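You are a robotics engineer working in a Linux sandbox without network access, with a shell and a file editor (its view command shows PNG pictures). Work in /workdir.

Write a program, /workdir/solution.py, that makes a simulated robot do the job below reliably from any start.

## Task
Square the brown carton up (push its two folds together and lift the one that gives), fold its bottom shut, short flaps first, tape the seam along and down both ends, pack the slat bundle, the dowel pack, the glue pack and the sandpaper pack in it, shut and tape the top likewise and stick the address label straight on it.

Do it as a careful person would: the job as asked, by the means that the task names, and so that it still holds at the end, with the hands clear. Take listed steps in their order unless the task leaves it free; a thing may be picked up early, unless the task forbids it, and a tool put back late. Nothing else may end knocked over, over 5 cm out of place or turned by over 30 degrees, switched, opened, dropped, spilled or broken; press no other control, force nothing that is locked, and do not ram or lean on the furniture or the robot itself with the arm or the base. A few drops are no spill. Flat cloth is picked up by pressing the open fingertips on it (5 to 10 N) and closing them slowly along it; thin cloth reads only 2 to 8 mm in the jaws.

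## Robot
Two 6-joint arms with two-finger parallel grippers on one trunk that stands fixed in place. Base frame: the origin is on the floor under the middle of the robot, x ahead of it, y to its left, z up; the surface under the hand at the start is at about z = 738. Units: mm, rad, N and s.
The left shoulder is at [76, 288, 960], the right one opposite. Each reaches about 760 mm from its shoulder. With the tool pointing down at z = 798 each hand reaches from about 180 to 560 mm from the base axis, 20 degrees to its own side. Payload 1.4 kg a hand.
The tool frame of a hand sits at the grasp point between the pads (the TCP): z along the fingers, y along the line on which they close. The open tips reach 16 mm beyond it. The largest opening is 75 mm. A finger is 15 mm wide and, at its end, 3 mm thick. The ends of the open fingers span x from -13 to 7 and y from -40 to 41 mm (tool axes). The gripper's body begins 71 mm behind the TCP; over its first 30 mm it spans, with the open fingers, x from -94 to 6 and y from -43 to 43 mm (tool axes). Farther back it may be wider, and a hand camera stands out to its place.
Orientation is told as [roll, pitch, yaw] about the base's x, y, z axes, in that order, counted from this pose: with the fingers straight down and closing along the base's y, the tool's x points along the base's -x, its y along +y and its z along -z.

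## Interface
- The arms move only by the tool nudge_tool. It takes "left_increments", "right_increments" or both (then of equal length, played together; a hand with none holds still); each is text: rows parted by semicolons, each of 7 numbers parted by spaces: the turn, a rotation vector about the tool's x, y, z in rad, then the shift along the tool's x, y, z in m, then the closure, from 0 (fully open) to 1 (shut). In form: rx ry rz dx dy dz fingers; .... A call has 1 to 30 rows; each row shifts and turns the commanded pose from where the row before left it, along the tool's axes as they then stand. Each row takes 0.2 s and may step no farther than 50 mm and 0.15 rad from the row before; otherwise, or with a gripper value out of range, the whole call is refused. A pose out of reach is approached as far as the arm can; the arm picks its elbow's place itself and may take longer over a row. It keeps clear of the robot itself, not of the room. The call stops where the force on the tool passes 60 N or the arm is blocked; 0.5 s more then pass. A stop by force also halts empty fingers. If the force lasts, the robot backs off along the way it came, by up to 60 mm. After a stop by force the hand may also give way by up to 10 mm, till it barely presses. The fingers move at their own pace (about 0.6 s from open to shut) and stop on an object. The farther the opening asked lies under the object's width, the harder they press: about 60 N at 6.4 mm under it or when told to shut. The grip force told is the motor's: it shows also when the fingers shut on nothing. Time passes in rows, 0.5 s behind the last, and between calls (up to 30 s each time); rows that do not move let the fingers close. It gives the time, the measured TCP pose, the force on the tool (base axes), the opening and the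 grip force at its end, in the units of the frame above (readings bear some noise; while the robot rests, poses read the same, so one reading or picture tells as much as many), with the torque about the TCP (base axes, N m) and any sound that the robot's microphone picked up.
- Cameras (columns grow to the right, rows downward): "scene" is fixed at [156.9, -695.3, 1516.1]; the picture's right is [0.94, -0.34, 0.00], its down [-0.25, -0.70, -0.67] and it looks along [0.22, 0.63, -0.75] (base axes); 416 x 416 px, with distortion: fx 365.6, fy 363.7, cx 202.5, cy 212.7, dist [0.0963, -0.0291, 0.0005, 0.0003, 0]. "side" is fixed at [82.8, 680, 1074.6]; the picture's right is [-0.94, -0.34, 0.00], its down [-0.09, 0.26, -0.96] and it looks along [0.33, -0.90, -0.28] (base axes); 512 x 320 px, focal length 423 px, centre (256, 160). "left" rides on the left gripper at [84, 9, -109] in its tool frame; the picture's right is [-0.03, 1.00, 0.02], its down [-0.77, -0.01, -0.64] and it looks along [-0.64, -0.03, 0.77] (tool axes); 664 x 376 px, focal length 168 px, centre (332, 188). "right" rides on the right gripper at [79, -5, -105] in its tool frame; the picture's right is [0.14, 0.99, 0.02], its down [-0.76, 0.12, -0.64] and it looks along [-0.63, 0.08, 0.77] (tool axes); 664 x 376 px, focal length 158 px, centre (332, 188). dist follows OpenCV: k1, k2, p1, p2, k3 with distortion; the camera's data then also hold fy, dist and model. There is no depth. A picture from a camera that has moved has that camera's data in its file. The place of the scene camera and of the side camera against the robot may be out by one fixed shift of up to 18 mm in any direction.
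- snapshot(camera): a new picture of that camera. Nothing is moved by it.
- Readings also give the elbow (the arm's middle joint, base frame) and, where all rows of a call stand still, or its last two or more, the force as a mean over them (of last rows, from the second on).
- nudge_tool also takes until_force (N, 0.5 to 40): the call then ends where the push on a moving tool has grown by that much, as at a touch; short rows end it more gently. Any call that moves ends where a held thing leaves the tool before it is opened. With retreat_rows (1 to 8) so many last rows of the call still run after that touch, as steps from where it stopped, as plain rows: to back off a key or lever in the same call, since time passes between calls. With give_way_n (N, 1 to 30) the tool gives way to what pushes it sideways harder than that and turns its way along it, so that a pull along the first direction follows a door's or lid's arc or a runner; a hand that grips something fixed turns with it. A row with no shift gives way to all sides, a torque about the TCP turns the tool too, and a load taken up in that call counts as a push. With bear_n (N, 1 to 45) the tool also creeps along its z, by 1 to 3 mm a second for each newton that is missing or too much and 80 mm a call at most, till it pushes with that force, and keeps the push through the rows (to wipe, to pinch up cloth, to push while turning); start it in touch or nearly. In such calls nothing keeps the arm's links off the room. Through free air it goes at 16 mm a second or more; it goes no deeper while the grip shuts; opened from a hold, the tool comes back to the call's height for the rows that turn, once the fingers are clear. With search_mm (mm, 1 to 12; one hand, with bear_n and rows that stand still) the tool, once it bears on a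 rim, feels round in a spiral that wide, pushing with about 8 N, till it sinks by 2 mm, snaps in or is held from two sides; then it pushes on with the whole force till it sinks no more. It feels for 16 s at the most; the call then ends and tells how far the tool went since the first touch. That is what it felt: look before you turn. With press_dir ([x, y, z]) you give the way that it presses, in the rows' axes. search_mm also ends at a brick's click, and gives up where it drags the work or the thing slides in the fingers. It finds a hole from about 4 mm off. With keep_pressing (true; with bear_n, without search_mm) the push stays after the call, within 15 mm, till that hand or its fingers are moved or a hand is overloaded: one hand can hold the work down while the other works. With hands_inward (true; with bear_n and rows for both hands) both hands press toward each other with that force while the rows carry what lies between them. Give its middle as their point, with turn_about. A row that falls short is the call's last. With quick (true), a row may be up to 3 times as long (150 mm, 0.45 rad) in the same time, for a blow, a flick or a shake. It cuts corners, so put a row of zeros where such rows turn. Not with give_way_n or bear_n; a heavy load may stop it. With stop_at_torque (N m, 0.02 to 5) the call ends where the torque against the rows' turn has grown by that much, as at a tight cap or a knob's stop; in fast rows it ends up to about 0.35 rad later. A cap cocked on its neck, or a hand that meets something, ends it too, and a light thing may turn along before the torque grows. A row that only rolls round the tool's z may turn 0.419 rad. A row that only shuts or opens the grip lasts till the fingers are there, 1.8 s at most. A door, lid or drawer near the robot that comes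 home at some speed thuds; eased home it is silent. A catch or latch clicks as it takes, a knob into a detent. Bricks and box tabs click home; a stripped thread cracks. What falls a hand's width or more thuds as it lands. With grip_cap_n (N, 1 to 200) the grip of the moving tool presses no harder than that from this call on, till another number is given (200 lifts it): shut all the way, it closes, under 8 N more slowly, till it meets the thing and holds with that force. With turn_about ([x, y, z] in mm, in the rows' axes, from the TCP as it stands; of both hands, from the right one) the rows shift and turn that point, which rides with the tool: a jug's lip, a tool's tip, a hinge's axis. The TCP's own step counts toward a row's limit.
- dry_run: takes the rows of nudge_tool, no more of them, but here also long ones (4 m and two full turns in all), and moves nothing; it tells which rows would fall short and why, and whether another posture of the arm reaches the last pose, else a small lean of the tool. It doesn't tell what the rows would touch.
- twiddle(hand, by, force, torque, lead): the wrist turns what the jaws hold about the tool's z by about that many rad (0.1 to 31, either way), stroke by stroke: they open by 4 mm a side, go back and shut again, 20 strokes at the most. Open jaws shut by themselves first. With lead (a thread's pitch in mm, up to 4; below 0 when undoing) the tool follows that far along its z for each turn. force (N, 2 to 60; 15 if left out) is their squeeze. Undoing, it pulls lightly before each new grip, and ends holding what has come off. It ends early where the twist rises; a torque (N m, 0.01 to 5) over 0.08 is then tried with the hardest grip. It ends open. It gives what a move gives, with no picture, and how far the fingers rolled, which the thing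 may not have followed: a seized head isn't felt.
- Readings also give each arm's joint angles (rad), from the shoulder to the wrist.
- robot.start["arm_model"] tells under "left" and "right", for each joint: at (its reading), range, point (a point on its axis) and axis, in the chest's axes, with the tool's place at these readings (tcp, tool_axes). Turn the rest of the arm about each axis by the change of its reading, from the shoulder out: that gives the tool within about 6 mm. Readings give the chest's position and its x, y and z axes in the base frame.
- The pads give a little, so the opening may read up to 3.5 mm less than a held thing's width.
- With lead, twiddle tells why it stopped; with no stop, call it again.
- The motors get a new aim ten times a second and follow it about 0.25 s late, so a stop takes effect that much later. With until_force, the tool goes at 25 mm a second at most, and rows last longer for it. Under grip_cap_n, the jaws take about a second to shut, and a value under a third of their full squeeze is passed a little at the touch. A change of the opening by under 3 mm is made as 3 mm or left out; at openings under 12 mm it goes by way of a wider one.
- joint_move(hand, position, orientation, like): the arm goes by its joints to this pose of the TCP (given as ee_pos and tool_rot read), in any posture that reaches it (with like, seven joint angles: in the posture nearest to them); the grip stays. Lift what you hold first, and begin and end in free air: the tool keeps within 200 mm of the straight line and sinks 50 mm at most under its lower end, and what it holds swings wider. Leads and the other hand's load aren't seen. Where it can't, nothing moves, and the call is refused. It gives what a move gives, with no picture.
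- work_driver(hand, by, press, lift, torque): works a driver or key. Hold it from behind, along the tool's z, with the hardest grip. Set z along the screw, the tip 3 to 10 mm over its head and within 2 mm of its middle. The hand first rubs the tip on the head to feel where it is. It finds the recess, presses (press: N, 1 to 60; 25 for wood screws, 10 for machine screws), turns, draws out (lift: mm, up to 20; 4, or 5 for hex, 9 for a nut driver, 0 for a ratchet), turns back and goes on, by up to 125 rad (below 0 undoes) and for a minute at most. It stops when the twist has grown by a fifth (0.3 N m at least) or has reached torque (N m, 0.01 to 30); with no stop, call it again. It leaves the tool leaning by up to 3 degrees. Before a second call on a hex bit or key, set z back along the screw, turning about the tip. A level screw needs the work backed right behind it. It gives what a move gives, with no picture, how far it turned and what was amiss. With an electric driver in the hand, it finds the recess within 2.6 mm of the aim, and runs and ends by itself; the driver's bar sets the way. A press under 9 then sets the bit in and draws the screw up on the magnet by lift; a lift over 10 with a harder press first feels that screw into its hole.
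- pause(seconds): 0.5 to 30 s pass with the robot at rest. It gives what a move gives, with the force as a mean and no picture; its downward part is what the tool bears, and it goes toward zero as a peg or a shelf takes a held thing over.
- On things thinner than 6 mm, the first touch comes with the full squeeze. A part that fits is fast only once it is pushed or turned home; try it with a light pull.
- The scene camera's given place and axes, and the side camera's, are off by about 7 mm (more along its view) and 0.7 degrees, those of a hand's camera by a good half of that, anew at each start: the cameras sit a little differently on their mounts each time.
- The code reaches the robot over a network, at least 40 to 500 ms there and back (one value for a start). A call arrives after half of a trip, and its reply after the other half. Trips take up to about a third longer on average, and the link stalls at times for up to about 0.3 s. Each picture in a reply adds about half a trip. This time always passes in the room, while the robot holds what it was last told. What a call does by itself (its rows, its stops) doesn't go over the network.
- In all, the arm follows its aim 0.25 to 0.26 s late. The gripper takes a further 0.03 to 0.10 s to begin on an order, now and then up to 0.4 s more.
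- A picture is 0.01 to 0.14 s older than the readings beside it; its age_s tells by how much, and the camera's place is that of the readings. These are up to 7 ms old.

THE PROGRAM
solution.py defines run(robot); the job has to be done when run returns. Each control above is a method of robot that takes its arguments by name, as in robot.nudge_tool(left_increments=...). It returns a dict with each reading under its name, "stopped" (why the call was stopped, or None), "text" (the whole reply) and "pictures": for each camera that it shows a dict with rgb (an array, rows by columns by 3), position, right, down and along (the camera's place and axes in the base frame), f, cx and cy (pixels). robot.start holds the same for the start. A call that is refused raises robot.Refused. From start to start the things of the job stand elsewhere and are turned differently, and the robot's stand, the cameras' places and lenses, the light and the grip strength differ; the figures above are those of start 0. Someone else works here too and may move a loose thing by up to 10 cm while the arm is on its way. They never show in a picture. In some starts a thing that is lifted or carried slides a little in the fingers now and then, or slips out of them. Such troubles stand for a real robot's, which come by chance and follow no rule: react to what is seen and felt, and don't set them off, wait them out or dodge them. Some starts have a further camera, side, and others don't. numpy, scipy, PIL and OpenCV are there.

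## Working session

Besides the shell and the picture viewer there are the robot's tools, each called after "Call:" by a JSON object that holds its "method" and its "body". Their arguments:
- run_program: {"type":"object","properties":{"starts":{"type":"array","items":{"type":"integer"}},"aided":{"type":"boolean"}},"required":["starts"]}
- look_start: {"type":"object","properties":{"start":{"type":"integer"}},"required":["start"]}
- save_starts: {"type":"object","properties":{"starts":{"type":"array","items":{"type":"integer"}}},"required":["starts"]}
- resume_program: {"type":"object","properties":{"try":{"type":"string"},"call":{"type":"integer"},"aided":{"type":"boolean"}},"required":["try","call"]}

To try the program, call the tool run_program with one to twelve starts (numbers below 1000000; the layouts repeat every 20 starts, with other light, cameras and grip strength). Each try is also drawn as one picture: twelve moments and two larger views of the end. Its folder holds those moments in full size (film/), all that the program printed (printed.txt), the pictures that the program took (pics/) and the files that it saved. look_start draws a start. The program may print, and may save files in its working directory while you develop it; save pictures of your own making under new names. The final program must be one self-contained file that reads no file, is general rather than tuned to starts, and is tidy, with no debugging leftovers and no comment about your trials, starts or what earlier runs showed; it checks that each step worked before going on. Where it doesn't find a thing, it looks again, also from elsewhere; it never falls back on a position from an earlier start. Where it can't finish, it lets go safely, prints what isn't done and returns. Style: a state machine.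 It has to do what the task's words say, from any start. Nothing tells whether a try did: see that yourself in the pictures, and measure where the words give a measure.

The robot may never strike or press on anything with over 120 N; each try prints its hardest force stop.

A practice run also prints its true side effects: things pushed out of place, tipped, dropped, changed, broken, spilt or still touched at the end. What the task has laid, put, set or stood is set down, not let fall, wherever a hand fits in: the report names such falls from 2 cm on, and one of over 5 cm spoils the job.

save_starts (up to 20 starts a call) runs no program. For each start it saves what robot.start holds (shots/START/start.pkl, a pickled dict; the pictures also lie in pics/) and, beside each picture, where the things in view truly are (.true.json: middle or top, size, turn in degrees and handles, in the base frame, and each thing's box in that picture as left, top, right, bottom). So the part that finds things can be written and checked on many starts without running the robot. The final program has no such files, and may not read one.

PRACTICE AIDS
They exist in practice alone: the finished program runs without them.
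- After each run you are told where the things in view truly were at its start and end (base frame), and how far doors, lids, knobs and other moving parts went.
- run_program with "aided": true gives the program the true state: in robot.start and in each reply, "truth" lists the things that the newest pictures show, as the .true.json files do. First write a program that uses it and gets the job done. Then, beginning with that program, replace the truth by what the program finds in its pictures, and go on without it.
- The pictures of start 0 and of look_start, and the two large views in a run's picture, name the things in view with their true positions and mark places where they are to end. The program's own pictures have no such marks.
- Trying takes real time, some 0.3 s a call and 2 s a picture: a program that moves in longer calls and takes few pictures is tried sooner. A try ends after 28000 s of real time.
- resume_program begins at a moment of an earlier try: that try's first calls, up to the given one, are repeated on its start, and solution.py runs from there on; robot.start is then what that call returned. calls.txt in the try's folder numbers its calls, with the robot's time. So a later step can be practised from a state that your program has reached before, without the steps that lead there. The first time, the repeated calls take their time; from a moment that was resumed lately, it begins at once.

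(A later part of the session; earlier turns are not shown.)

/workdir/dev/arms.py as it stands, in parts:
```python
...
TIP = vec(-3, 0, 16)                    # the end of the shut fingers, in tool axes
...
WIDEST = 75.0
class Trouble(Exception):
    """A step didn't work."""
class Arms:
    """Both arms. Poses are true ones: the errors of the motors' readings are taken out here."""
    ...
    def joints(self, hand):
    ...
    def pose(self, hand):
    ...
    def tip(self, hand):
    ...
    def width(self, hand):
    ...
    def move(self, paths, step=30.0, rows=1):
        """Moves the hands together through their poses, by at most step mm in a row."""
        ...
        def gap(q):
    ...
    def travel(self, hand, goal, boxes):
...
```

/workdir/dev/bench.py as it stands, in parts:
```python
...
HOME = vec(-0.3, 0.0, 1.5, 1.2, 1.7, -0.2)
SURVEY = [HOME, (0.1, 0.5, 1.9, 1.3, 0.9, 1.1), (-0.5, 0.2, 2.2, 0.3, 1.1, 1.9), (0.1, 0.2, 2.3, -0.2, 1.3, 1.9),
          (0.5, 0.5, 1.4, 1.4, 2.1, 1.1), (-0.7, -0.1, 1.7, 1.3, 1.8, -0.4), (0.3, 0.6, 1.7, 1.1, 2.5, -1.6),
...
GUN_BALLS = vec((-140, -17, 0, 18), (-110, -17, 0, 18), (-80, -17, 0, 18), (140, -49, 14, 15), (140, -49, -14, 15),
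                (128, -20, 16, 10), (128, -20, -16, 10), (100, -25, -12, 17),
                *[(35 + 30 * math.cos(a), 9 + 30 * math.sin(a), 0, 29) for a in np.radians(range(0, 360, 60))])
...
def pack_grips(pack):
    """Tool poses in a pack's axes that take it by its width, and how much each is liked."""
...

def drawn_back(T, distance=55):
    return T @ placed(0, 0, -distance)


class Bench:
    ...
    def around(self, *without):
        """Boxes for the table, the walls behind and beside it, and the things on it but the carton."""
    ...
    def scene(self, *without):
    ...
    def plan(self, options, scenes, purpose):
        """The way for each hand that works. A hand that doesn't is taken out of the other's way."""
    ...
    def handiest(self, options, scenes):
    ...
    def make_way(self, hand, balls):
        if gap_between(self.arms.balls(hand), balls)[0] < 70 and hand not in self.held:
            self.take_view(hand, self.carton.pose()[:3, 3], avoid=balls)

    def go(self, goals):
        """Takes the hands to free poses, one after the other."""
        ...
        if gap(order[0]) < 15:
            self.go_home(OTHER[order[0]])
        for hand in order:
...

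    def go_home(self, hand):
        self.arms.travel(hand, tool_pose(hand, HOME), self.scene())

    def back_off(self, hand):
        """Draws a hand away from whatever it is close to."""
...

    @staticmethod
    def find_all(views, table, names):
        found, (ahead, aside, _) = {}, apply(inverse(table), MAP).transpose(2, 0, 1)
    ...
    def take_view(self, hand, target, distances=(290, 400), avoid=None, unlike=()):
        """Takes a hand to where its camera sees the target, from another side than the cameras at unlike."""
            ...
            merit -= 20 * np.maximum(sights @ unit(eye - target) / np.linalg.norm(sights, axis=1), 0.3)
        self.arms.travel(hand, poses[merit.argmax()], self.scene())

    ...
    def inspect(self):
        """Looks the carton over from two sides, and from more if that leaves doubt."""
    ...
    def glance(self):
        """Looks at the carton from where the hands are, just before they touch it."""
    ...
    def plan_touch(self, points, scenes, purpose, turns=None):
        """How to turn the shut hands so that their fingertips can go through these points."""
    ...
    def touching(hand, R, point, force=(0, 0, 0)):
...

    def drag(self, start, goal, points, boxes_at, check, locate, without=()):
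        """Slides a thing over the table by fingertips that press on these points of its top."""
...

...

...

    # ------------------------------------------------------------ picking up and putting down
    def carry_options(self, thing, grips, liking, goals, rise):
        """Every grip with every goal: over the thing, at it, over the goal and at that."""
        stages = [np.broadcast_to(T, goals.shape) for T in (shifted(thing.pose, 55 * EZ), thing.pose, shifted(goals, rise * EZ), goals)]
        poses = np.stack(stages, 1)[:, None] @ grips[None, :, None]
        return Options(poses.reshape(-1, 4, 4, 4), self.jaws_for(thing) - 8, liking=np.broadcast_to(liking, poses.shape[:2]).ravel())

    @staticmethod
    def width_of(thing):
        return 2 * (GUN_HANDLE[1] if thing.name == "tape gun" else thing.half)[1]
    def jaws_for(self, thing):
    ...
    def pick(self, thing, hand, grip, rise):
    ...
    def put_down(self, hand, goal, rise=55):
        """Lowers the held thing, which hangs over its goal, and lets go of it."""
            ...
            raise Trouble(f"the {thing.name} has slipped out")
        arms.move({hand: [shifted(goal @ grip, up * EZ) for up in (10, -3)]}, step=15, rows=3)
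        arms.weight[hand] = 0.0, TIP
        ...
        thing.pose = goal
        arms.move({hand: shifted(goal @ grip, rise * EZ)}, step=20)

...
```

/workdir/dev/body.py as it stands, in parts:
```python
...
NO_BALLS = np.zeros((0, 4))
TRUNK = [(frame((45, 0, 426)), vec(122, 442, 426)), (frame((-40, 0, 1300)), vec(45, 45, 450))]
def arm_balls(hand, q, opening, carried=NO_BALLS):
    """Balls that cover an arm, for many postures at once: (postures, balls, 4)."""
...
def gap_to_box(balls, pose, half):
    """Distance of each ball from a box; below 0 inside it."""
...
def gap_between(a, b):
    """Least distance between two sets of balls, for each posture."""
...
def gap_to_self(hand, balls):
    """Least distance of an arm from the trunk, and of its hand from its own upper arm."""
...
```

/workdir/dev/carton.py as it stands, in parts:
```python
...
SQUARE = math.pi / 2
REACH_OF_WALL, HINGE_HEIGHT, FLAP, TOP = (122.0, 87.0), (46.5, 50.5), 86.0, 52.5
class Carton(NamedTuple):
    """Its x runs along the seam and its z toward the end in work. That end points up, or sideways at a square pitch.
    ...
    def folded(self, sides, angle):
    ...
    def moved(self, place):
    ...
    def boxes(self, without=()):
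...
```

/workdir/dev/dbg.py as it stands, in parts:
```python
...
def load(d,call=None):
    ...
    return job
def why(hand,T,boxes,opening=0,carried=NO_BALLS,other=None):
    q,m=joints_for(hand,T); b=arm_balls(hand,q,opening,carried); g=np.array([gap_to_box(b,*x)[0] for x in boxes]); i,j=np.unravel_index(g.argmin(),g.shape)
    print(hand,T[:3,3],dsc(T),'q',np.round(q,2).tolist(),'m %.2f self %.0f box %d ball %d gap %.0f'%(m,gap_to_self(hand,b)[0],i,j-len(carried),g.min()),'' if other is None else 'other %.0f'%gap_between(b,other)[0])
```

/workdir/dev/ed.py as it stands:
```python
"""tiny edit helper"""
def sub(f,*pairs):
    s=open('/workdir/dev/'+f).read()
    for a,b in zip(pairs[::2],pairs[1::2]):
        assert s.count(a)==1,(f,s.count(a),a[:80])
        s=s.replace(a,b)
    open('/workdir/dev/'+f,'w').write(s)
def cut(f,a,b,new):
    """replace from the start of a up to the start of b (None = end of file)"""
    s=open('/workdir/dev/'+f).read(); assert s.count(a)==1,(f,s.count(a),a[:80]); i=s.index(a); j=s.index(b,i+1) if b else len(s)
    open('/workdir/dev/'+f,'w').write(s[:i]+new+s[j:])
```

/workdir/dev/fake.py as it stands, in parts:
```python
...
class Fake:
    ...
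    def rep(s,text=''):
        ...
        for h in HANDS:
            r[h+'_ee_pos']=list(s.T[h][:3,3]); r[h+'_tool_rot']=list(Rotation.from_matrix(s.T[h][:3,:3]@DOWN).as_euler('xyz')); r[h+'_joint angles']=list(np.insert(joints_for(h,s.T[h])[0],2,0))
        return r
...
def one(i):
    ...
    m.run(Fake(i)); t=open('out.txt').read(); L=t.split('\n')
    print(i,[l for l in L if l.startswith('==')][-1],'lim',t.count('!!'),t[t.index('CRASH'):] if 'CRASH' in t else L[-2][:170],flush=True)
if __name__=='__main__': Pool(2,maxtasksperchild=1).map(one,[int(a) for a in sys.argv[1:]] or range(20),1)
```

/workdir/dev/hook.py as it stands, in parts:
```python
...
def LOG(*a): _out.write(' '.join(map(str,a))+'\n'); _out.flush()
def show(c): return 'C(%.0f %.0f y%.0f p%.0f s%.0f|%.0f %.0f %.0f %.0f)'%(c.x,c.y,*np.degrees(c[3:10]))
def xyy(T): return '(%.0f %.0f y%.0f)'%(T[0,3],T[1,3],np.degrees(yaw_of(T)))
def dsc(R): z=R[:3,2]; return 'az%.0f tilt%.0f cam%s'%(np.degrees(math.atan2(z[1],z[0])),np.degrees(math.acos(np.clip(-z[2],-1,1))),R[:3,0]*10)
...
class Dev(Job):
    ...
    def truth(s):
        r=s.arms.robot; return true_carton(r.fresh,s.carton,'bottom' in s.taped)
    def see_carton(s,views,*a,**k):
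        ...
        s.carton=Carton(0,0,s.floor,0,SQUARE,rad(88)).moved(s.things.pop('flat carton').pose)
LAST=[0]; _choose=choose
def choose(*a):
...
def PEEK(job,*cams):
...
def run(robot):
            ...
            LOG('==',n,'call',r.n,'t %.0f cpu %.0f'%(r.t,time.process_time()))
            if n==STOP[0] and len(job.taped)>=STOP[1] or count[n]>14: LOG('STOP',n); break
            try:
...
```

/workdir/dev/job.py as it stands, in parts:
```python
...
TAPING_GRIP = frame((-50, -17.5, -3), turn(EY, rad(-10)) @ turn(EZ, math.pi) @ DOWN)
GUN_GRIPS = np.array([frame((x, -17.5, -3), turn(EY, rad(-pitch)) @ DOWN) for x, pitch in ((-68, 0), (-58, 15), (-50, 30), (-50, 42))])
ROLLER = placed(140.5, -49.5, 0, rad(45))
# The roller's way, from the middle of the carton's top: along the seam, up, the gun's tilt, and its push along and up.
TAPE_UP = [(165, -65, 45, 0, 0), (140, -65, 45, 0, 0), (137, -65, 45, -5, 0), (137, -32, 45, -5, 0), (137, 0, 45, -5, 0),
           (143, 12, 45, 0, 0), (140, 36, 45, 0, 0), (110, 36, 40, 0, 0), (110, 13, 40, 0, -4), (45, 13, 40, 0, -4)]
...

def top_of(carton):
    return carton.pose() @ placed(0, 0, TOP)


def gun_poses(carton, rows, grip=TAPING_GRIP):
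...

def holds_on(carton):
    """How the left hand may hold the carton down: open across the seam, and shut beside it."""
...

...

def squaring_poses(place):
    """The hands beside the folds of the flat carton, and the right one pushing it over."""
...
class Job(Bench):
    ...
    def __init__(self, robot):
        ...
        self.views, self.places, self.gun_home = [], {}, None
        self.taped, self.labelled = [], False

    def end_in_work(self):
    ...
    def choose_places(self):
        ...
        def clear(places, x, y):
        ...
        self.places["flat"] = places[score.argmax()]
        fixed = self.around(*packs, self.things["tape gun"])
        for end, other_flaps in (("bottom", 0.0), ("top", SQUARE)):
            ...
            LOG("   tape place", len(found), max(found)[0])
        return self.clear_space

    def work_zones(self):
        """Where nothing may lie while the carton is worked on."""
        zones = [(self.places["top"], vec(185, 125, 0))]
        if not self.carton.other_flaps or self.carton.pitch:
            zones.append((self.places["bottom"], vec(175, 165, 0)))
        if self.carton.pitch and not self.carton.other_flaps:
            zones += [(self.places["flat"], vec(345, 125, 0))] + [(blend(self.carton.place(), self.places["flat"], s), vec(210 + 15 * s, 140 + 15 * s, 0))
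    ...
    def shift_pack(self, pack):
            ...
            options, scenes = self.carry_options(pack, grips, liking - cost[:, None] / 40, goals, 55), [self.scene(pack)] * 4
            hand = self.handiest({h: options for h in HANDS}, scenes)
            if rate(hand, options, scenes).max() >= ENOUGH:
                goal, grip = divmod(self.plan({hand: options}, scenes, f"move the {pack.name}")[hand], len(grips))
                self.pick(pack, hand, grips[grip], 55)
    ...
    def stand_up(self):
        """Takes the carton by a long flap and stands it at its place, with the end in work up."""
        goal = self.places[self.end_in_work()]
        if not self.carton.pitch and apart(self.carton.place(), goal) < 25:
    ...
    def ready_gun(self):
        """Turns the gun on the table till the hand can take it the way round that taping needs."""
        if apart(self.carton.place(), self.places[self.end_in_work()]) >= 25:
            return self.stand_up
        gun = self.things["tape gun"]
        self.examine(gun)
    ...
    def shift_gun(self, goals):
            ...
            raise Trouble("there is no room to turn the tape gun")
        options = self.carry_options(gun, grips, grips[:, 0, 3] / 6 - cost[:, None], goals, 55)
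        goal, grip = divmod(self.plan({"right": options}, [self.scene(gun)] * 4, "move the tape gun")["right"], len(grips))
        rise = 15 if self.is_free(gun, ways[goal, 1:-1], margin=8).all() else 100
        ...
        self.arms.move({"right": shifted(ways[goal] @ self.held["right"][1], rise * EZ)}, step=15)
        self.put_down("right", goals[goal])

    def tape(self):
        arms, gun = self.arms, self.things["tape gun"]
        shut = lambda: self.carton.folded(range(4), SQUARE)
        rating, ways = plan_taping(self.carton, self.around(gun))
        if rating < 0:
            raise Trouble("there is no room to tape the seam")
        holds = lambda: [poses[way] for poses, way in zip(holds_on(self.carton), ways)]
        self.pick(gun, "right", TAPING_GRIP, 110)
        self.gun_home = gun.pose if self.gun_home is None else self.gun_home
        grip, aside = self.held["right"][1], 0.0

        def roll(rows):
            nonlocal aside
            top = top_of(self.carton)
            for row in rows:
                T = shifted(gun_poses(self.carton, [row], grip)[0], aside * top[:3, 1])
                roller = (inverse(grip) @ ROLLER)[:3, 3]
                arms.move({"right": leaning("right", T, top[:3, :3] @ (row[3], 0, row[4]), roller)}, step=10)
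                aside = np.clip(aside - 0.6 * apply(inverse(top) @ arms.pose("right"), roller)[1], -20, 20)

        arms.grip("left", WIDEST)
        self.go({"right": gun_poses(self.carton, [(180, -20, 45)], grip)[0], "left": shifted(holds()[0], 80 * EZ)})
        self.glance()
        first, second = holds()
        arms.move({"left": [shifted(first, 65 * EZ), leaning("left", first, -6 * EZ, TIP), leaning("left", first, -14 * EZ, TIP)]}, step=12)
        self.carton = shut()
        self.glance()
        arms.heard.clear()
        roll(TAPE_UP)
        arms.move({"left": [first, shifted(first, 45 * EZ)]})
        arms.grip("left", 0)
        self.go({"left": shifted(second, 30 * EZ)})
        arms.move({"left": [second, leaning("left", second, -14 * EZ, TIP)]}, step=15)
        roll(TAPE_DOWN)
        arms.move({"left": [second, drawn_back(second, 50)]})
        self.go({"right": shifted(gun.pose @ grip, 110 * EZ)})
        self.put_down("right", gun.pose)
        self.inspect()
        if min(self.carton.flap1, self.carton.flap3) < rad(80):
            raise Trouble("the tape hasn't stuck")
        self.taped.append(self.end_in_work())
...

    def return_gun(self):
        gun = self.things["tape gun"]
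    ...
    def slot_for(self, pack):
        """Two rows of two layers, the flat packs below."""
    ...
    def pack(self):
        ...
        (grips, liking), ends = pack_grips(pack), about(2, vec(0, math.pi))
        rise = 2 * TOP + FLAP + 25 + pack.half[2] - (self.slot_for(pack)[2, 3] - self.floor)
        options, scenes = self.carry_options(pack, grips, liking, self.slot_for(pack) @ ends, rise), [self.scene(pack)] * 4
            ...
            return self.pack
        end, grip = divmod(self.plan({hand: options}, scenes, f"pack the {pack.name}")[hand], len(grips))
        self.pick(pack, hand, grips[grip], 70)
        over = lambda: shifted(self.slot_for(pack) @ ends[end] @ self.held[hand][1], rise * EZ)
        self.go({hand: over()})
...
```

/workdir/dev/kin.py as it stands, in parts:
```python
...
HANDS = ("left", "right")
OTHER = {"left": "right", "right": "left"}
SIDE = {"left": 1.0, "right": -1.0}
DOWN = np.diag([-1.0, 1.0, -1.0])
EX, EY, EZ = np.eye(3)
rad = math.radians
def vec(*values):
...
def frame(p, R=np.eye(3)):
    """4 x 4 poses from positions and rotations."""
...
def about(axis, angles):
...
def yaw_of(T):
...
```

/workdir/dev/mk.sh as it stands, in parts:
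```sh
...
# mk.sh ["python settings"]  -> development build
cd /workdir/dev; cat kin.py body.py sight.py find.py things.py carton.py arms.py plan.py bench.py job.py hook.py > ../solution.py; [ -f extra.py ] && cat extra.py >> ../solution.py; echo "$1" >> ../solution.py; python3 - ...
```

```bash
cd /workdir/dev
python3 - <<'E'
from ed import *
cut('job.py','TAPE_UP = [','def top_of','''UP_THE_WALL = [(165, -65, 45, 0, 0), (140, -65, 45, 0, 0), (137, -65, 45, -5, 0), (137, -32, 45, -5, 0), (137, 0, 45, -5, 0),
               (143, 12, 45, 0, 0), (140, 36, 45, 0, 0)]
ALONG_THE_TOP = [(112, 36, 40, 0, 0), (112, 13, 40, 0, -4), (70, 13, 40, 0, -4), (25, 13, 40, 0, -4), (-20, 13, 40, 0, -4), (-15, 50, 40, 0, 0)]


''')
cut('job.py','def holds_on(carton):','def squaring_poses','''def taping_options(carton):
    """The right hand's way with the gun, and how the open left one may hold both flaps down meanwhile."""
    rows = UP_THE_WALL[::3] + ALONG_THE_TOP[1::3]
    holds = np.array([placed(along, 0, 4, rad(heading)) @ about(1, rad(-tilt)) @ about(2, math.pi * flip) @ frame(-DOWN @ TIP, DOWN)
                      for along in (-92, -105) for heading in (0, -15, 15, 30) for tilt in (0, 12, 24, 36) for flip in (0, 1)])
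    balls = np.column_stack([apply(inverse(TAPING_GRIP), GUN_BALLS[:, :3]), GUN_BALLS[:, 3] - 6])
    return {"right": Options(gun_poses(carton, rows)[None], 22, balls),
            "left": Options(np.repeat((top_of(carton) @ holds)[:, None], len(rows), 1), WIDEST, liking=20 * np.abs(holds[:, 1, 1]) + holds[:, 0, 3] / 8)}


''')
cut('job.py','        fixed = self.around(*packs, self.things["tape gun"])','        return self.clear_space\n\n    def work_zones','''        places = grid(range(340, 441, 10), range(-80, 101, 10), range(-80, -54, 5))
        score = np.minimum(clear(places, 124, 89) / 3, AMPLE) + 100 * borne(places, 110, 75)
        self.places["work"] = places[np.argmax(score - [apart(T, placed(375, 0, self.floor, rad(-65))) / 8 for T in places])]
''')
cut('job.py','        zones = [(self.places["top"]','        if self.carton.pitch and not self.carton.other_flaps:','''        zones = [(self.places["work"] @ about(2, yaw), vec(180, 125, 0)) for yaw in (0, SQUARE)]
''')
sub('job.py','goal = self.places[self.end_in_work()]','goal = self.places["work"]',
'''        if apart(self.carton.place(), self.places[self.end_in_work()]) >= 25:
            return self.stand_up
''','''        if apart(self.carton.place(), self.places["work"]) >= 45:
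            return self.stand_up
''',
'self.taped, self.labelled = [], False','self.strips, self.labelled = 0, False')
cut('job.py','    def tape(self):','    def return_gun','''    def tape(self):
        """Runs a strip up the right end and along the seam to past its middle, while the left hand holds the flaps down."""
        arms, gun = self.arms, self.things["tape gun"]
        shut = lambda: self.carton.folded(range(4), SQUARE)
        way = self.plan(taping_options(self.carton), [self.around(gun) + shut().boxes()] * 5, "tape the seam")["left"]
        hold = lambda: taping_options(self.carton)["left"].poses[way, 0]
        self.pick(gun, "right", TAPING_GRIP, 110)
        self.gun_home = gun.pose if self.gun_home is None else self.gun_home
        grip, aside = self.held["right"][1], 0.0
        roller = (inverse(grip) @ ROLLER)[:3, 3]

        def roll(rows):
            nonlocal aside
            top = top_of(self.carton)
            arms.heard.clear()
            for row in rows:
                T = shifted(gun_poses(self.carton, [row], grip)[0], aside * top[:3, 1])
                arms.move({"right": leaning("right", T, top[:3, :3] @ (row[3], 0, row[4]), roller)}, step=10)
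                aside = np.clip(aside - 0.6 * apply(inverse(top) @ arms.pose("right"), roller)[1], -20, 20)
                LOG("     roll", row, apply(inverse(top) @ arms.pose("right"), roller), round(aside))
            return arms.heard.count("rip")

        arms.grip("left", WIDEST)
        self.go({"right": gun_poses(self.carton, [(180, -20, 45)], grip)[0], "left": shifted(hold(), 80 * EZ)})
        self.glance()
        arms.move({"left": [shifted(hold(), 65 * EZ)] + [leaning("left", hold(), -force * EZ, TIP) for force in (6, 14)]}, step=12)
        self.carton = shut()
        self.glance()
        roll(UP_THE_WALL)
        roll(ALONG_THE_TOP)
        PEEK(self)
        arms.move({"left": [hold(), shifted(hold(), 70 * EZ)]})
        self.go({"right": shifted(gun.pose @ grip, 110 * EZ)})
        self.put_down("right", gun.pose)
        self.inspect()
        if min(self.carton.flap1, self.carton.flap3) < rad(80):
            raise Trouble("the tape hasn't stuck")
        self.strips += 1
        return {2: self.tip_over, 4: self.return_gun}.get(self.strips, self.turn_round)

    def turn_round(self):
        """Turns the shut carton, stroke by stroke, till its other end is on the right."""
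        goal = self.places["work"] @ about(2, math.pi)
        if apart(self.carton.place(), goal) < 35:
            self.carton = self.carton.moved(self.carton.place() @ about(2, math.pi))
            return self.ready_gun
        left = wrap(yaw_of(goal) - self.carton.yaw)
        self.slide_carton(goal @ about(2, left / math.ceil(abs(left) / rad(100) + 1e-6) - left))
        return self.turn_round

''')
cut('bench.py','    def drag(self','    # ------------------------------------------------------------ picking up','''    def drag(self, start, goal, points, boxes_at, check, without=()):
        """Slides a thing over the table by fingertips that press on these points of its top."""
        along = lambda a, b, n: [blend(a, b, s) for s in np.linspace(0, 1, n)]
        steep = TURNS[TURNS[:, 2, 2] < (-0.6 if len(points) == 2 else -0.3)]
        turns = self.plan_touch({h: [apply(start, p) + 40 * EZ] + [apply(T, p) for T in along(start, goal, 3)] + [apply(goal, p) + 40 * EZ]
                                 for h, p in points.items()},
                                [self.around(*without) + boxes_at(T) for T in [start, *along(start, goal, 3), goal]],
                                "slide it", {h: steep for h in points})
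        pull = {h: np.zeros(3) for h in points}
        poses = lambda T, force=0.0, up=0.0: {h: self.touching(h, turns[h], apply(T, p) + up * EZ + pull[h], -force * EZ) for h, p in points.items()}
        self.go(poses(start, up=40))
        start = check()
        self.arms.move(poses(start), step=15)
        for T in along(start, goal, 4) + [goal]:
            self.arms.move(poses(T, 4.5), step=12)
            for h, p in points.items():
                pull[h] = np.clip(pull[h] + 0.6 * (apply(T, p) - self.arms.tip(h)), (-25, -25, 0), (25, 25, 0))
        self.arms.move({h: [self.arms.pose(h), shifted(self.arms.pose(h), 40 * EZ)] for h in points})

    def slide_carton(self, goal):
        """Slides the flat or shut carton to a place."""
        carton = self.carton
        if carton.pitch:
            points = {h: (-SIDE[h] * 125, np.clip(380 - (carton.x + goal[0, 3]) / 2, -80, 80), 11) for h in HANDS}
        else:
            leftward = blend(carton.place(), goal, 0.5)[1, :3]
            points = {h: SIDE[h] * leftward / np.max(np.abs(leftward[:2]) / (100, 66)) + (top_of(carton)[2, 3] - self.floor) * EZ for h in HANDS}

        def check():
            self.glance()
            return self.carton.place()

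        self.drag(carton.place(), goal, points, lambda T: carton.moved(T).boxes(), check)
        self.carton = self.carton.moved(goal)
        self.inspect()

''')
sub('hook.py',"'bottom' in s.taped","bool(s.carton.other_flaps)","len(job.taped)>=STOP[1]","job.strips>=STOP[1]")
E
./mk.sh ""; rm /tmp/fake/*/places.pkl; cat > /tmp/a.py <<'E'
import sys; sys.path.insert(0,'/workdir/dev')
from dbg import *
j=load(0); sc=j.around()[:3]; of=float(sys.argv[1])*SQUARE
def f(c): return choose(taping_options(c),[sc+c.folded(range(4),SQUARE).boxes()]*5)[0]
for psi in (-45,-60,-75,-90):
  for x in (330,370,410):
    print(psi,x,*['%3.0f'%f(Carton(x,y,j.floor,rad(psi),other_flaps=of)) for y in range(-120,121,40)],flush=True)
E
time (python3 /tmp/a.py 0 > /tmp/0.txt & python3 /tmp/a.py 1 > /tmp/1.txt; wait); paste /tmp/0.txt /tmp/1.txt; time timeout 500 python3 fake.py
```

```text
-45 330  19  19  19  19  19  19  19	-45 330  18  18  19  19  19  19  19
-45 370  19  19  19  19  19  19  19	-45 370  18  19  19  19  19  19  19
-45 410  19  19  19  19  19  19  19	-45 410  19  19  19  19  19  19  19
-60 330  19  19  19  19  19  19  19	-60 330  18  18  18  18  18  18  19
-60 370  19  19  19  19  19  19  19	-60 370  18  18  18  19  19  19  19
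-60 410  19  19  19  19  19  19  19	-60 410  19  19  19  19  19  19  19
-75 330  18  18  18  18  18  19  19	-75 330  17  15  15  18  18  18  18
-75 370  19  19  19  19  19  19  19	-75 370  18  18  18  18  18  18  19
-75 410  19  19  19  19  19  19  19	-75 410  18  18  18  18  18  19  19
-90 330  18  18  18  18  18  18  18	-90 330   3   4   6  12  18  18  18
-90 370  18  18  18  18  18  18  18	-90 370  11  11  14  18  18  18  18
-90 410  18  18  19  19  18  18  18	-90 410  18  18  18  18  18  18  18
1 == tape call 190 t 0 cpu 7 lim 0 TROUBLE 198 tape the right arm met something on its way 19 ['go', 'travel']
0 == tape call 194 t 0 cpu 7 lim 0 TROUBLE 204 tape the right arm met something on its way 19 ['go', 'travel']
2 == clear_space call 33 t 0 cpu 1 lim 0 TROUBLE 35 clear_space the right arm finds no free way 30 ['shift_pack', 'pick', 'go', 'travel', 'route']
3 == tape call 191 t 0 cpu 8 lim 1 TROUBLE 199 tape the right arm met something on its way 19 ['go', 'travel']
4 == clear_space call 60 t 0 cpu 3 lim 0 CRASH Traceback (most recent call last):
  File "/workdir/solution.py", line 1894, in run
    state=state()
  File "/workdir/solution.py", line 1366, in clear_space
    if self.shift_pack(pack):
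       ~~~~~~~~~~~~~~~^^^^^^
  File "/workdir/solution.py", line 1353, in shift_pack
    self.drag(pack.pose, goal, {hand: pack.half[2] * EZ - 6 * pack.pose[:3, :3].T @ unit(inward)},
    ~~~~~~~~~^^^^^^^^^^^^^^^^^^^^^^^^^^^^^^^^^^^^^^^^^^^^^^^^^^^^^^^^^^^^^^^^^^^^^^^^^^^^^^^^^^^^^
              lambda T: pack.boxes(T) + self.carton.boxes(), check, None, [pack])
              ^^^^^^^^^^^^^^^^^^^^^^^^^^^^^^^^^^^^^^^^^^^^^^^^^^^^^^^^^^^^^^^^^^^
TypeError: Bench.drag() takes from 6 to 7 positional arguments but 8 were given


5 == tape call 180 t 0 cpu 8 lim 0 TROUBLE 190 tape the right arm met something on its way 19 ['go', 'travel']
6 == tape call 202 t 0 cpu 9 lim 0 TROUBLE 212 tape the right arm met something on its way 19 ['go', 'travel']
8 == clear_space call 56 t 0 cpu 2 lim 0 CRASH Traceback (most recent call last):
  File "/workdir/solution.py", line 1894, in run
    state=state()
  File "/workdir/solution.py", line 1366, in clear_space
    if self.shift_pack(pack):
       ~~~~~~~~~~~~~~~^^^^^^
  File "/workdir/solution.py", line 1353, in shift_pack
    self.drag(pack.pose, goal, {hand: pack.half[2] * EZ - 6 * pack.pose[:3, :3].T @ unit(inward)},
    ~~~~~~~~~^^^^^^^^^^^^^^^^^^^^^^^^^^^^^^^^^^^^^^^^^^^^^^^^^^^^^^^^^^^^^^^^^^^^^^^^^^^^^^^^^^^^^
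              lambda T: pack.boxes(T) + self.carton.boxes(), check, None, [pack])
              ^^^^^^^^^^^^^^^^^^^^^^^^^^^^^^^^^^^^^^^^^^^^^^^^^^^^^^^^^^^^^^^^^^^
TypeError: Bench.drag() takes from 6 to 7 positional arguments but 8 were given


7 == tape call 191 t 0 cpu 7 lim 0 TROUBLE 201 tape the right arm met something on its way 19 ['go', 'travel']
10 == clear_space call 45 t 0 cpu 2 lim 0 CRASH Traceback (most recent call last):
  File "/workdir/solution.py", line 1894, in run
    state=state()
  File "/workdir/solution.py", line 1366, in clear_space
    if self.shift_pack(pack):
       ~~~~~~~~~~~~~~~^^^^^^
  File "/workdir/solution.py", line 1353, in shift_pack
    self.drag(pack.pose, goal, {hand: pack.half[2] * EZ - 6 * pack.pose[:3, :3].T @ unit(inward)},
    ~~~~~~~~~^^^^^^^^^^^^^^^^^^^^^^^^^^^^^^^^^^^^^^^^^^^^^^^^^^^^^^^^^^^^^^^^^^^^^^^^^^^^^^^^^^^^^
              lambda T: pack.boxes(T) + self.carton.boxes(), check, None, [pack])
              ^^^^^^^^^^^^^^^^^^^^^^^^^^^^^^^^^^^^^^^^^^^^^^^^^^^^^^^^^^^^^^^^^^^
TypeError: Bench.drag() takes from 6 to 7 positional arguments but 8 were given


11 == clear_space call 57 t 0 cpu 2 lim 0 CRASH Traceback (most recent call last):
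  File "/workdir/solution.py", line 1894, in run
    state=state()
  File "/workdir/solution.py", line 1366, in clear_space
    if self.shift_pack(pack):
       ~~~~~~~~~~~~~~~^^^^^^
  File "/workdir/solution.py", line 1353, in shift_pack
    self.drag(pack.pose, goal, {hand: pack.half[2] * EZ - 6 * pack.pose[:3, :3].T @ unit(inward)},
    ~~~~~~~~~^^^^^^^^^^^^^^^^^^^^^^^^^^^^^^^^^^^^^^^^^^^^^^^^^^^^^^^^^^^^^^^^^^^^^^^^^^^^^^^^^^^^^
              lambda T: pack.boxes(T) + self.carton.boxes(), check, None, [pack])
              ^^^^^^^^^^^^^^^^^^^^^^^^^^^^^^^^^^^^^^^^^^^^^^^^^^^^^^^^^^^^^^^^^^^
TypeError: Bench.drag() takes from 6 to 7 positional arguments but 8 were given


9 == clear_space call 60 t 0 cpu 9 lim 0 CRASH Traceback (most recent call last):
  File "/workdir/solution.py", line 1894, in run
    state=state()
  File "/workdir/solution.py", line 1366, in clear_space
    if self.shift_pack(pack):
       ~~~~~~~~~~~~~~~^^^^^^
  File "/workdir/solution.py", line 1353, in shift_pack
    self.drag(pack.pose, goal, {hand: pack.half[2] * EZ - 6 * pack.pose[:3, :3].T @ unit(inward)},
    ~~~~~~~~~^^^^^^^^^^^^^^^^^^^^^^^^^^^^^^^^^^^^^^^^^^^^^^^^^^^^^^^^^^^^^^^^^^^^^^^^^^^^^^^^^^^^^
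              lambda T: pack.boxes(T) + self.carton.boxes(), check, None, [pack])
              ^^^^^^^^^^^^^^^^^^^^^^^^^^^^^^^^^^^^^^^^^^^^^^^^^^^^^^^^^^^^^^^^^^^
TypeError: Bench.drag() takes from 6 to 7 positional arguments but 8 were given


12 == tape call 191 t 0 cpu 7 lim 0 TROUBLE 200 tape the right arm met something on its way 19 ['go', 'travel']
13 == tape call 191 t 0 cpu 8 lim 0 TROUBLE 200 tape the right arm met something on its way 19 ['go', 'travel']
14 == ready_gun call 157 t 0 cpu 6 lim 0 TROUBLE 159 ready_gun there is no room to move the tape gun -0 ['shift_gun', 'plan', 'plan']
15 == tape call 169 t 0 cpu 6 lim 0 TROUBLE 179 tape the right arm met something on its way 19 ['go', 'travel']
16 == tape call 182 t 0 cpu 10 lim 0 TROUBLE 190 tape the right arm met something on its way 19 ['go', 'travel']
17 == tape call 193 t 0 cpu 7 lim 0 TROUBLE 203 tape the right arm met something on its way 19 ['go', 'travel']
19 == clear_space call 45 t 0 cpu 2 lim 0 CRASH Traceback (most recent call last):
  File "/workdir/solution.py", line 1894, in run
    state=state()
  File "/workdir/solution.py", line 1366, in clear_space
    if self.shift_pack(pack):
       ~~~~~~~~~~~~~~~^^^^^^
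  File "/workdir/solution.py", line 1353, in shift_pack
    self.drag(pack.pose, goal, {hand: pack.half[2] * EZ - 6 * pack.pose[:3, :3].T @ unit(inward)},
    ~~~~~~~~~^^^^^^^^^^^^^^^^^^^^^^^^^^^^^^^^^^^^^^^^^^^^^^^^^^^^^^^^^^^^^^^^^^^^^^^^^^^^^^^^^^^^^
              lambda T: pack.boxes(T) + self.carton.boxes(), check, None, [pack])
              ^^^^^^^^^^^^^^^^^^^^^^^^^^^^^^^^^^^^^^^^^^^^^^^^^^^^^^^^^^^^^^^^^^^
TypeError: Bench.drag() takes from 6 to 7 positional arguments but 8 were given


18 == tape call 193 t 0 cpu 7 lim 0 TROUBLE 203 tape the right arm met something on its way 19 ['go', 'travel']
real	0m3.487s
user	0m5.269s
sys	0m1.402s

real	1m7.668s
user	2m3.785s
sys	0m4.633s
```

```bash
cd /workdir/dev; python3 - <<'E'
from ed import *
sub('job.py','check, None, [pack])','check, [pack])')
sub('fake.py','''            r[h+'_ee_pos']=list(s.T[h][:3,3]); r[h+'_tool_rot']=list(Rotation.from_matrix(s.T[h][:3,:3]@DOWN).as_euler('xyz')); r[h+'_joint angles']=list(np.insert(joints_for(h,s.T[h])[0],2,0))''',
'''            q=joints_for(h,s.T[h])[0]; w,c=s.job.arms.weight[h]
            if w: q=q-jacobian(h,q-jacobian(h,q,c)[2]*w/JOINT_STIFFNESS,c)[2]*w/JOINT_STIFFNESS
            T=tool_pose(h,q); r[h+'_ee_pos']=list(T[:3,3]); r[h+'_tool_rot']=list(Rotation.from_matrix(T[:3,:3]@DOWN).as_euler('xyz')); r[h+'_joint angles']=list(np.insert(q,2,0))''',
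"t[t.index('CRASH'):] if 'CRASH' in t","[l.strip()[-110:] for l in L[-7:] if l.strip(' ~^')] if 'CRASH' in t")
sub('hook.py',"LAST=[0];","""def why(hand,T,boxes,opening=0,carried=NO_BALLS,other=None):
    q,m=joints_for(hand,T); b=arm_balls(hand,q,opening,carried); g=np.array([gap_to_box(b,*x)[0] for x in boxes]); i,j=np.unravel_index(g.argmin(),g.shape)
    LOG('     why',hand,T[:3,3],dsc(T),'q',np.round(q,2).tolist(),'m %.2f self %.0f box %d ball %d gap %.0f'%(m,gap_to_self(hand,b)[0],i,j-len(carried),g.min()),'' if other is None else 'other %.0f'%gap_between(b,other)[0])
_route=Arms.route
def route(s,h,g,b,alone=False):
    try: return _route(s,h,g,b,alone)
    except Trouble:
        for T in (s.aimed[h],g): why(h,T,b,s.width(h),s.carried[h],s.balls(OTHER[h]))
        LOG('     other',s.tip(OTHER[h]),np.round(s.joints(OTHER[h]),2).tolist()); raise
Arms.route=route
LAST=[0];""")
cut('dbg.py','def why',None,'')
E
./mk.sh ""; time timeout 500 python3 fake.py | sort -n; tail -6 /tmp/fake/2/out.txt
```

```text
0 == pack call 451 t 0 cpu 14 lim 0 STOP pack
1 == pack call 443 t 0 cpu 16 lim 0 STOP pack
2 == clear_space call 33 t 0 cpu 1 lim 0 TROUBLE 35 clear_space the right arm finds no free way 30 ['shift_pack', 'pick', 'go', 'travel', 'route', 'route']
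3 == pack call 448 t 0 cpu 15 lim 1 STOP pack
4 == pack call 452 t 0 cpu 17 lim 0 STOP pack
5 == pack call 436 t 0 cpu 14 lim 0 STOP pack
6 == pack call 459 t 0 cpu 16 lim 0 STOP pack
7 == pack call 448 t 0 cpu 14 lim 0 STOP pack
8 == pack call 462 t 0 cpu 14 lim 0 STOP pack
9 == pack call 453 t 0 cpu 23 lim 0 STOP pack
10 == pack call 448 t 0 cpu 12 lim 0 STOP pack
11 == pack call 450 t 0 cpu 14 lim 0 STOP pack
12 == pack call 449 t 0 cpu 13 lim 0 STOP pack
13 == pack call 446 t 0 cpu 17 lim 0 STOP pack
14 == ready_gun call 157 t 0 cpu 5 lim 0 TROUBLE 159 ready_gun there is no room to move the tape gun -0 ['shift_gun', 'plan', 'plan']
15 == pack call 286 t 0 cpu 9 lim 0 TROUBLE 286 pack there is no room to pack the slat bundle -4 ['plan', 'plan']
16 == pack call 437 t 0 cpu 16 lim 0 STOP pack
17 == pack call 451 t 0 cpu 18 lim 0 STOP pack
18 == pack call 451 t 0 cpu 13 lim 0 STOP pack
19 == pack call 451 t 0 cpu 16 lim 0 STOP pack
== clear_space call 33 t 0 cpu 1
   34 plan move the slat bundle 30 r az83 tilt12 cam[10 -1 0]
     why right [206 -239 896] az-137 tilt32 cam[8 -6 -1] q [0.7, 0.1, 2.2, 1.4, 1.6, -1.8] m 0.14 self 47 box 18 ball 7 gap 109 other 156
     why right [299 191 827] az83 tilt12 cam[10 -1 0] q [1.18, 0.97, 1.03, 0.94, 1.51, -1.84] m 0.22 self 53 box 11 ball 0 gap 37 other 19
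     other [416 66 899] [0.47, 0.7, 1.15, 1.25, 1.14, -0.79]
TROUBLE 35 clear_space the right arm finds no free way 30 ['shift_pack', 'pick', 'go', 'travel', 'route', 'route']
real	2m25.856s
user	4m32.215s
sys	0m10.350s
```

```bash
cd /workdir/dev; python3 - <<'E'
from ed import *
cut('bench.py','    def carry_options','    @staticmethod\n    def width_of','''    def carry_options(self, thing, grips, liking, goals, rise):
        """For each hand, every grip with every goal: over the thing, at it, over the goal and at that."""
        last = (goals[:, None] @ grips).reshape(-1, 4, 4)
        first, liking = np.tile(thing.pose @ grips, (len(goals), 1, 1)), np.broadcast_to(liking, (len(goals), len(grips))).ravel()
        return {h: Options(np.stack([above(h, first, 55), first, above(h, last, rise), last], 1), self.jaws_for(thing) - 8, liking=liking)
                for h in HANDS}

''')
sub('bench.py','def drawn_back(','''def above(hand, T, rise):
    """Tool poses over these. High up, the arm gets there only with the fingers leaning outward."""
    foot = placed(*np.moveaxis(T[..., :3, 3], -1, 0), np.arctan2(T[..., 1, 3] - 300 * SIDE[hand], T[..., 0, 3] - 60))
    return shifted(foot @ about(1, -rad(max(rise - 115, 0) / 6)) @ inverse(foot) @ T, rise * EZ)


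def drawn_back(''',
'''        arms.move({hand: [shifted(goal @ grip, up * EZ) for up in (10, -3)]}, step=15, rows=3)''',
'''        arms.move({hand: [above(hand, goal @ grip, up) for up in (min(rise, 115), 10, -3)]}, step=15, rows=3)''',
'''        arms.move({hand: shifted(goal @ grip, rise * EZ)}, step=20)''',
'''        arms.move({hand: [above(hand, goal @ grip, up) for up in (np.clip(rise, 55, 115), max(rise, 55))]}, step=20)''',
'''            self.take_view(hand, self.carton.pose()[:3, 3], avoid=balls)
''','''            self.take_view(hand, self.carton.pose()[:3, 3], avoid=balls)
''',
'''        self.arms.travel(hand, poses[merit.argmax()], self.scene())''',
'''        self.arms.travel(hand, poses[merit.argmax()] if gap[merit.argmax()] > 5 else tool_pose(hand, ASIDE), self.scene())''',
'''            self.go_home(OTHER[order[0]])''','''            arms.travel(OTHER[order[0]], tool_pose(OTHER[order[0]], ASIDE), self.scene())''',
'''    def go_home(self, hand):
        self.arms.travel(hand, tool_pose(hand, HOME), self.scene())

''','',
'SURVEY = [','ASIDE = vec(-0.9, 0.0, 1.6, 1.2, 2.2, -0.2)\nSURVEY = [')
sub('job.py','''            hand = self.handiest({h: options for h in HANDS}, scenes)
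            if rate(hand, options, scenes).max() >= ENOUGH:
                goal, grip = divmod(self.plan({hand: options},''','''            hand = self.handiest(options, scenes)
            if rate(hand, options[hand], scenes).max() >= ENOUGH:
                goal, grip = divmod(self.plan({hand: options[hand]},''',
'''        hand = self.handiest({h: options for h in HANDS}, scenes)
        if rate(hand, options, scenes).max() < ENOUGH''','''        hand = self.handiest(options, scenes)
        if rate(hand, options[hand], scenes).max() < ENOUGH''',
'self.plan({hand: options}, scenes, f"pack the','self.plan({hand: options[hand]}, scenes, f"pack the',
'over = lambda: shifted(self.slot_for(pack) @ ends[end] @ self.held[hand][1], rise * EZ)','over = lambda: above(hand, self.slot_for(pack) @ ends[end] @ self.held[hand][1], rise)',
'rise = 2 * TOP + FLAP + 25 + pack.half[2] -','rise = 2 * TOP + FLAP + 20 + pack.half[0] / 4 + pack.half[2] -',
'cost[:, None], goals, 55)\n        goal, grip','cost[:, None], goals, 55)["right"]\n        goal, grip',
'self.put_down("right", goals[goal])','self.put_down("right", goals[goal], rise)')
E
./mk.sh ""; time timeout 500 python3 fake.py 0 2 5 12| sort -n; grep -v '^==' /tmp/fake/0/out.txt | grep -v roll | cut -c1-140 | head -50
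```

```text
0 == pack call 451 t 0 cpu 14 lim 0 STOP pack
2 == ready_gun call 179 t 0 cpu 7 lim 0 TROUBLE 181 ready_gun there is no room to move the tape gun -0 ['shift_gun', 'plan', 'plan']
5 == pack call 437 t 0 cpu 14 lim 0 STOP pack
12 == pack call 449 t 0 cpu 13 lim 0 STOP pack
   floor 734.5 C(318 -217 y-94 p90 s88|0 0 0 0) flat(380 0 y-90) work(370 0 y-65)
   13 plan move the dowel pack 59 l az0 tilt0 cam[1 10 0]
   23 plan move the glue pack 45 r az47 tilt30 cam[-6 -6 -5]
   33 plan slide it 27 l az-26 tilt30 cam[-5 8 -4] r az36 tilt20 cam[-6 8 -0]
   47 plan move the slat bundle 45 r az0 tilt0 cam[-10 2 0]
   57 plan move the sandpaper pack 39 l az-87 tilt30 cam[0 -9 5]
   104 plan move the carton 27 l az-33 tilt66 cam[4 9 -2]
   115 plan fold the flaps 27 l az-82 tilt50 cam[-9 -3 2] r az65 tilt50 cam[-7 -3 -7]
   126 plan fold the flaps 27 l az-65 tilt50 cam[-0 7 -7] r az82 tilt50 cam[2 -7 -7]
   136 plan fold the flaps 11 l az0 tilt20 cam[-9 0 -3] r az72 tilt20 cam[2 -9 -3]
   145 plan crease a long flap 22 l az-65 tilt75 cam[-1 2 -10]
   157 plan crease a long flap 24 l az-65 tilt60 cam[-2 5 -9]
   169 plan fold the flaps 27 l az-86 tilt60 cam[-7 3 -6] r az29 tilt60 cam[-3 -5 -8]
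   182 plan move the tape gun 43 r az0 tilt0 cam[-8 6 0]
   194 plan tape the seam 19 l az-65 tilt36 cam[-3 7 -6] r az25 tilt80 cam[-2 -1 -10]
   227 plan slide it 27 l az-38 tilt40 cam[2 9 -3] r az51 tilt30 cam[-9 2 -2]
   240 plan slide it 27 l az-65 tilt50 cam[-0 7 -7] r az51 tilt30 cam[-9 2 -2]
   253 plan tape the seam 19 l az-65 tilt36 cam[-3 7 -6] r az25 tilt80 cam[-2 -1 -10]
   285 plan turn the carton over 26 l az-86 tilt60 cam[-10 -1 0] r az86 tilt60 cam[-3 -5 -8]
   300 plan move the carton 27 l az-8 tilt66 cam[0 10 -2]
   311 plan move the slat bundle 47 r az0 tilt0 cam[-10 0 0]
   321 plan move the slat bundle 47 r az0 tilt0 cam[-9 5 0]
   331 plan move the slat bundle 47 r az0 tilt0 cam[-9 5 0]
   341 plan move the slat bundle 47 r az0 tilt0 cam[-9 5 0]
   351 plan move the slat bundle 47 r az0 tilt0 cam[-9 5 0]
   361 plan move the slat bundle 47 r az0 tilt0 cam[-9 5 0]
   371 plan move the slat bundle 47 r az0 tilt0 cam[-9 5 0]
   381 plan move the slat bundle 47 r az0 tilt0 cam[-9 5 0]
   391 plan move the slat bundle 47 r az0 tilt0 cam[-9 5 0]
   401 plan move the slat bundle 47 r az0 tilt0 cam[-9 5 0]
   411 plan move the slat bundle 47 r az0 tilt0 cam[-9 5 0]
   421 plan move the slat bundle 47 r az0 tilt0 cam[-9 5 0]
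   431 plan move the slat bundle 47 r az0 tilt0 cam[-9 5 0]
   441 plan move the slat bundle 47 r az0 tilt0 cam[-9 5 0]
STOP pack
real	0m27.343s
user	0m45.974s
sys	0m1.894s
```

```bash
cd /workdir/dev; cat > /tmp/a.py <<'E'
import sys; sys.path.insert(0,'/workdir/dev')
from dbg import *
j=load(0); p=j.things['slat bundle']; g=pack_grips(p)[0]; sc=j.scene(p); print(len(sc),show(j.carton))
for h in HANDS:
  for k in (0,1):
    for up in (0,115,215): why(h,above(h,j.slot_for(p)@g[k],up),sc,63)
for i in (2,14):
    j=load(i); gun=j.things['tape gun']; print(xyy(gun.pose))
    for g in list(GUN_GRIPS)+[TAPING_GRIP]: why('right',gun.pose@g,j.scene(gun),40)
E
python3 /tmp/a.py
```

```text
24 C(370 0 y-65 p0 s0|0 0 0 0)
     why left [398 18 764] az0 tilt0 cam[-4 9 0] q [0.73, 1.03, 1.16, 0.96, 1.57, -0.4] m 0.58 self 80 box 14 ball 27 gap -13 
     why left [398 18 879] az0 tilt0 cam[-4 9 0] q [0.73, 0.91, 0.91, 1.32, 1.57, -0.4] m 0.21 self 80 box 17 ball 11 gap -2 
     why left [398 18 979] az-40 tilt17 cam[-4 9 -3] q [0.74, 0.56, 1.1, 1.19, 1.58, -0.4] m 0.35 self 80 box 17 ball 7 gap 49 
     why left [402 10 764] az0 tilt0 cam[4 -9 0] q [0.66, 0.76, 1.66, 0.71, 1.57, 2.67] m -0.61 self 80 box 17 ball 27 gap -16 
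     why left [402 10 879] az0 tilt0 cam[4 -9 0] q [0.66, 0.58, 1.48, 1.08, 1.57, 2.67] m -0.61 self 80 box 17 ball 4 gap -2 
     why left [402 10 979] az-40 tilt17 cam[4 -9 3] q [0.65, 0.27, 1.61, 0.97, 1.56, 2.66] m -0.60 self 80 box 17 ball 0 gap 47 
     why right [398 18 764] az0 tilt0 cam[-4 9 0] q [0.66, 0.91, 1.38, 0.85, 1.57, 1.8] m 0.26 self 80 box 17 ball 27 gap -35 
     why right [398 18 879] az0 tilt0 cam[-4 9 0] q [0.66, 0.76, 1.18, 1.21, 1.57, 1.8] m 0.26 self 80 box 17 ball 4 gap -2 
     why right [398 18 979] az43 tilt17 cam[-4 9 1] q [0.65, 0.44, 1.35, 1.07, 1.54, 1.79] m 0.27 self 80 box 17 ball 0 gap 52 
     why right [402 10 764] az0 tilt0 cam[4 -9 0] q [0.83, 1.01, 1.19, 0.94, 1.57, -1.18] m 0.60 self 80 box 17 ball 27 gap -35 
     why right [402 10 879] az0 tilt0 cam[4 -9 0] q [0.83, 0.88, 0.96, 1.3, 1.57, -1.18] m 0.23 self 80 box 17 ball 11 gap -2 
     why right [402 10 979] az42 tilt17 cam[4 -9 -1] q [0.84, 0.54, 1.16, 1.15, 1.6, -1.18] m 0.39 self 80 box 17 ball 7 gap 52 
(245 -445 y3)
     why right [178 -466 770] az0 tilt0 cam[-10 -1 0] q [-0.79, 0.24, 2.52, 0.38, 1.57, -0.85] m 0.53 self -0 box 0 ball 0 gap 10 
     why right [188 -465 770] az3 tilt15 cam[-10 -1 -3] q [-0.92, 0.12, 2.65, 0.22, 1.36, -0.95] m 0.41 self -12 box 0 ball 0 gap 11 
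     why right [196 -465 770] az3 tilt30 cam[-9 -0 -5] q [-1.07, 0.08, 2.75, 0.07, 1.1, -1.07] m 0.30 self -22 box 0 ball 0 gap 13 
     why right [196 -465 770] az3 tilt42 cam[-7 -0 -7] q [-1.24, 0.12, 2.81, -0.02, 0.87, -1.21] m 0.24 self -21 box 0 ball 0 gap 15 
     why right [196 -465 770] az3 tilt10 cam[10 1 2] q [-1.21, 0.13, 2.75, 0.21, 1.4, 1.88] m 0.18 self -21 box 0 ball 0 gap 10 
(34 -532 y-54)
     why right [-20 -487 757] az0 tilt0 cam[-6 8 0] q [-1.81, 0.3, 2.53, 0.31, 1.57, -0.86] m 0.52 self -5 box 0 ball 0 gap 10 
     why right [-14 -495 757] az-54 tilt15 cam[-6 8 -3] q [-1.94, 0.19, 2.66, 0.15, 1.35, -0.97] m 0.39 self -22 box 0 ball 0 gap 11 
     why right [-10 -501 757] az-54 tilt30 cam[-5 7 -5] q [-2.1, 0.16, 2.76, -0.01, 1.1, -1.1] m 0.29 self -16 box 0 ball 0 gap 13 
     why right [-10 -501 757] az-54 tilt42 cam[-4 6 -7] q [-2.27, 0.21, 2.81, -0.1, 0.87, -1.24] m 0.24 self -17 box 0 ball 0 gap 15 
     why right [-10 -501 757] az-54 tilt10 cam[6 -8 2] q [-2.23, 0.21, 2.75, 0.13, 1.4, 1.86] m 0.20 self -45 box 0 ball 7 gap 10 
```

```bash
cd /workdir/dev; cat > /tmp/a.py <<'E'
import sys; sys.path.insert(0,'/workdir/dev')
from dbg import *
for i in (2,14):
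    j=load(i); gun=j.things['tape gun']; print(xyy(gun.pose))
    for roll in (0,-15,15):
        q=joints_for('right',gun.pose@GUN_GRIPS[0]@about(0,rad(roll)))[0]; b=arm_balls('right',q,40); g=gap_to_box(b,*TRUNK[0])[0][:-3]; k=np.argsort(g)[:3]; print(roll,k,g[k],b[0,k[0]],gap_to_self('right',b))
E
python3 /tmp/a.py; cd /workdir; python3 -c "
from PIL import Image
a=[Image.open(f'shots/{i}/pics/000_scene.png').crop((0,130,300,416)).resize((600,572),Image.LANCZOS) for i in (2,14)]
o=Image.new('RGB',(1200,572)); [o.paste(x,(600*k,0)) for k,x in enumerate(a)]; o.save('pics/z.png')"
```

```text
(245 -445 y3)
0 [15  4  2] [-0 2 3] [188 -440 856 22] [-0]
-15 [2 4 1] [5 5 6] [183 -449 798 12] [5]
15 [15  4  2] [-2 2 3] [187 -419 847 22] [-2]
(34 -532 y-54)
0 [26 15  4] [-5 18 21] [-69 -419 871 24] [-5]
-15 [26 25  2] [-2 23 28] [-93 -436 867 24] [-2]
15 [26 15  4] [-9 5 14] [-45 -401 867 24] [-9]
```

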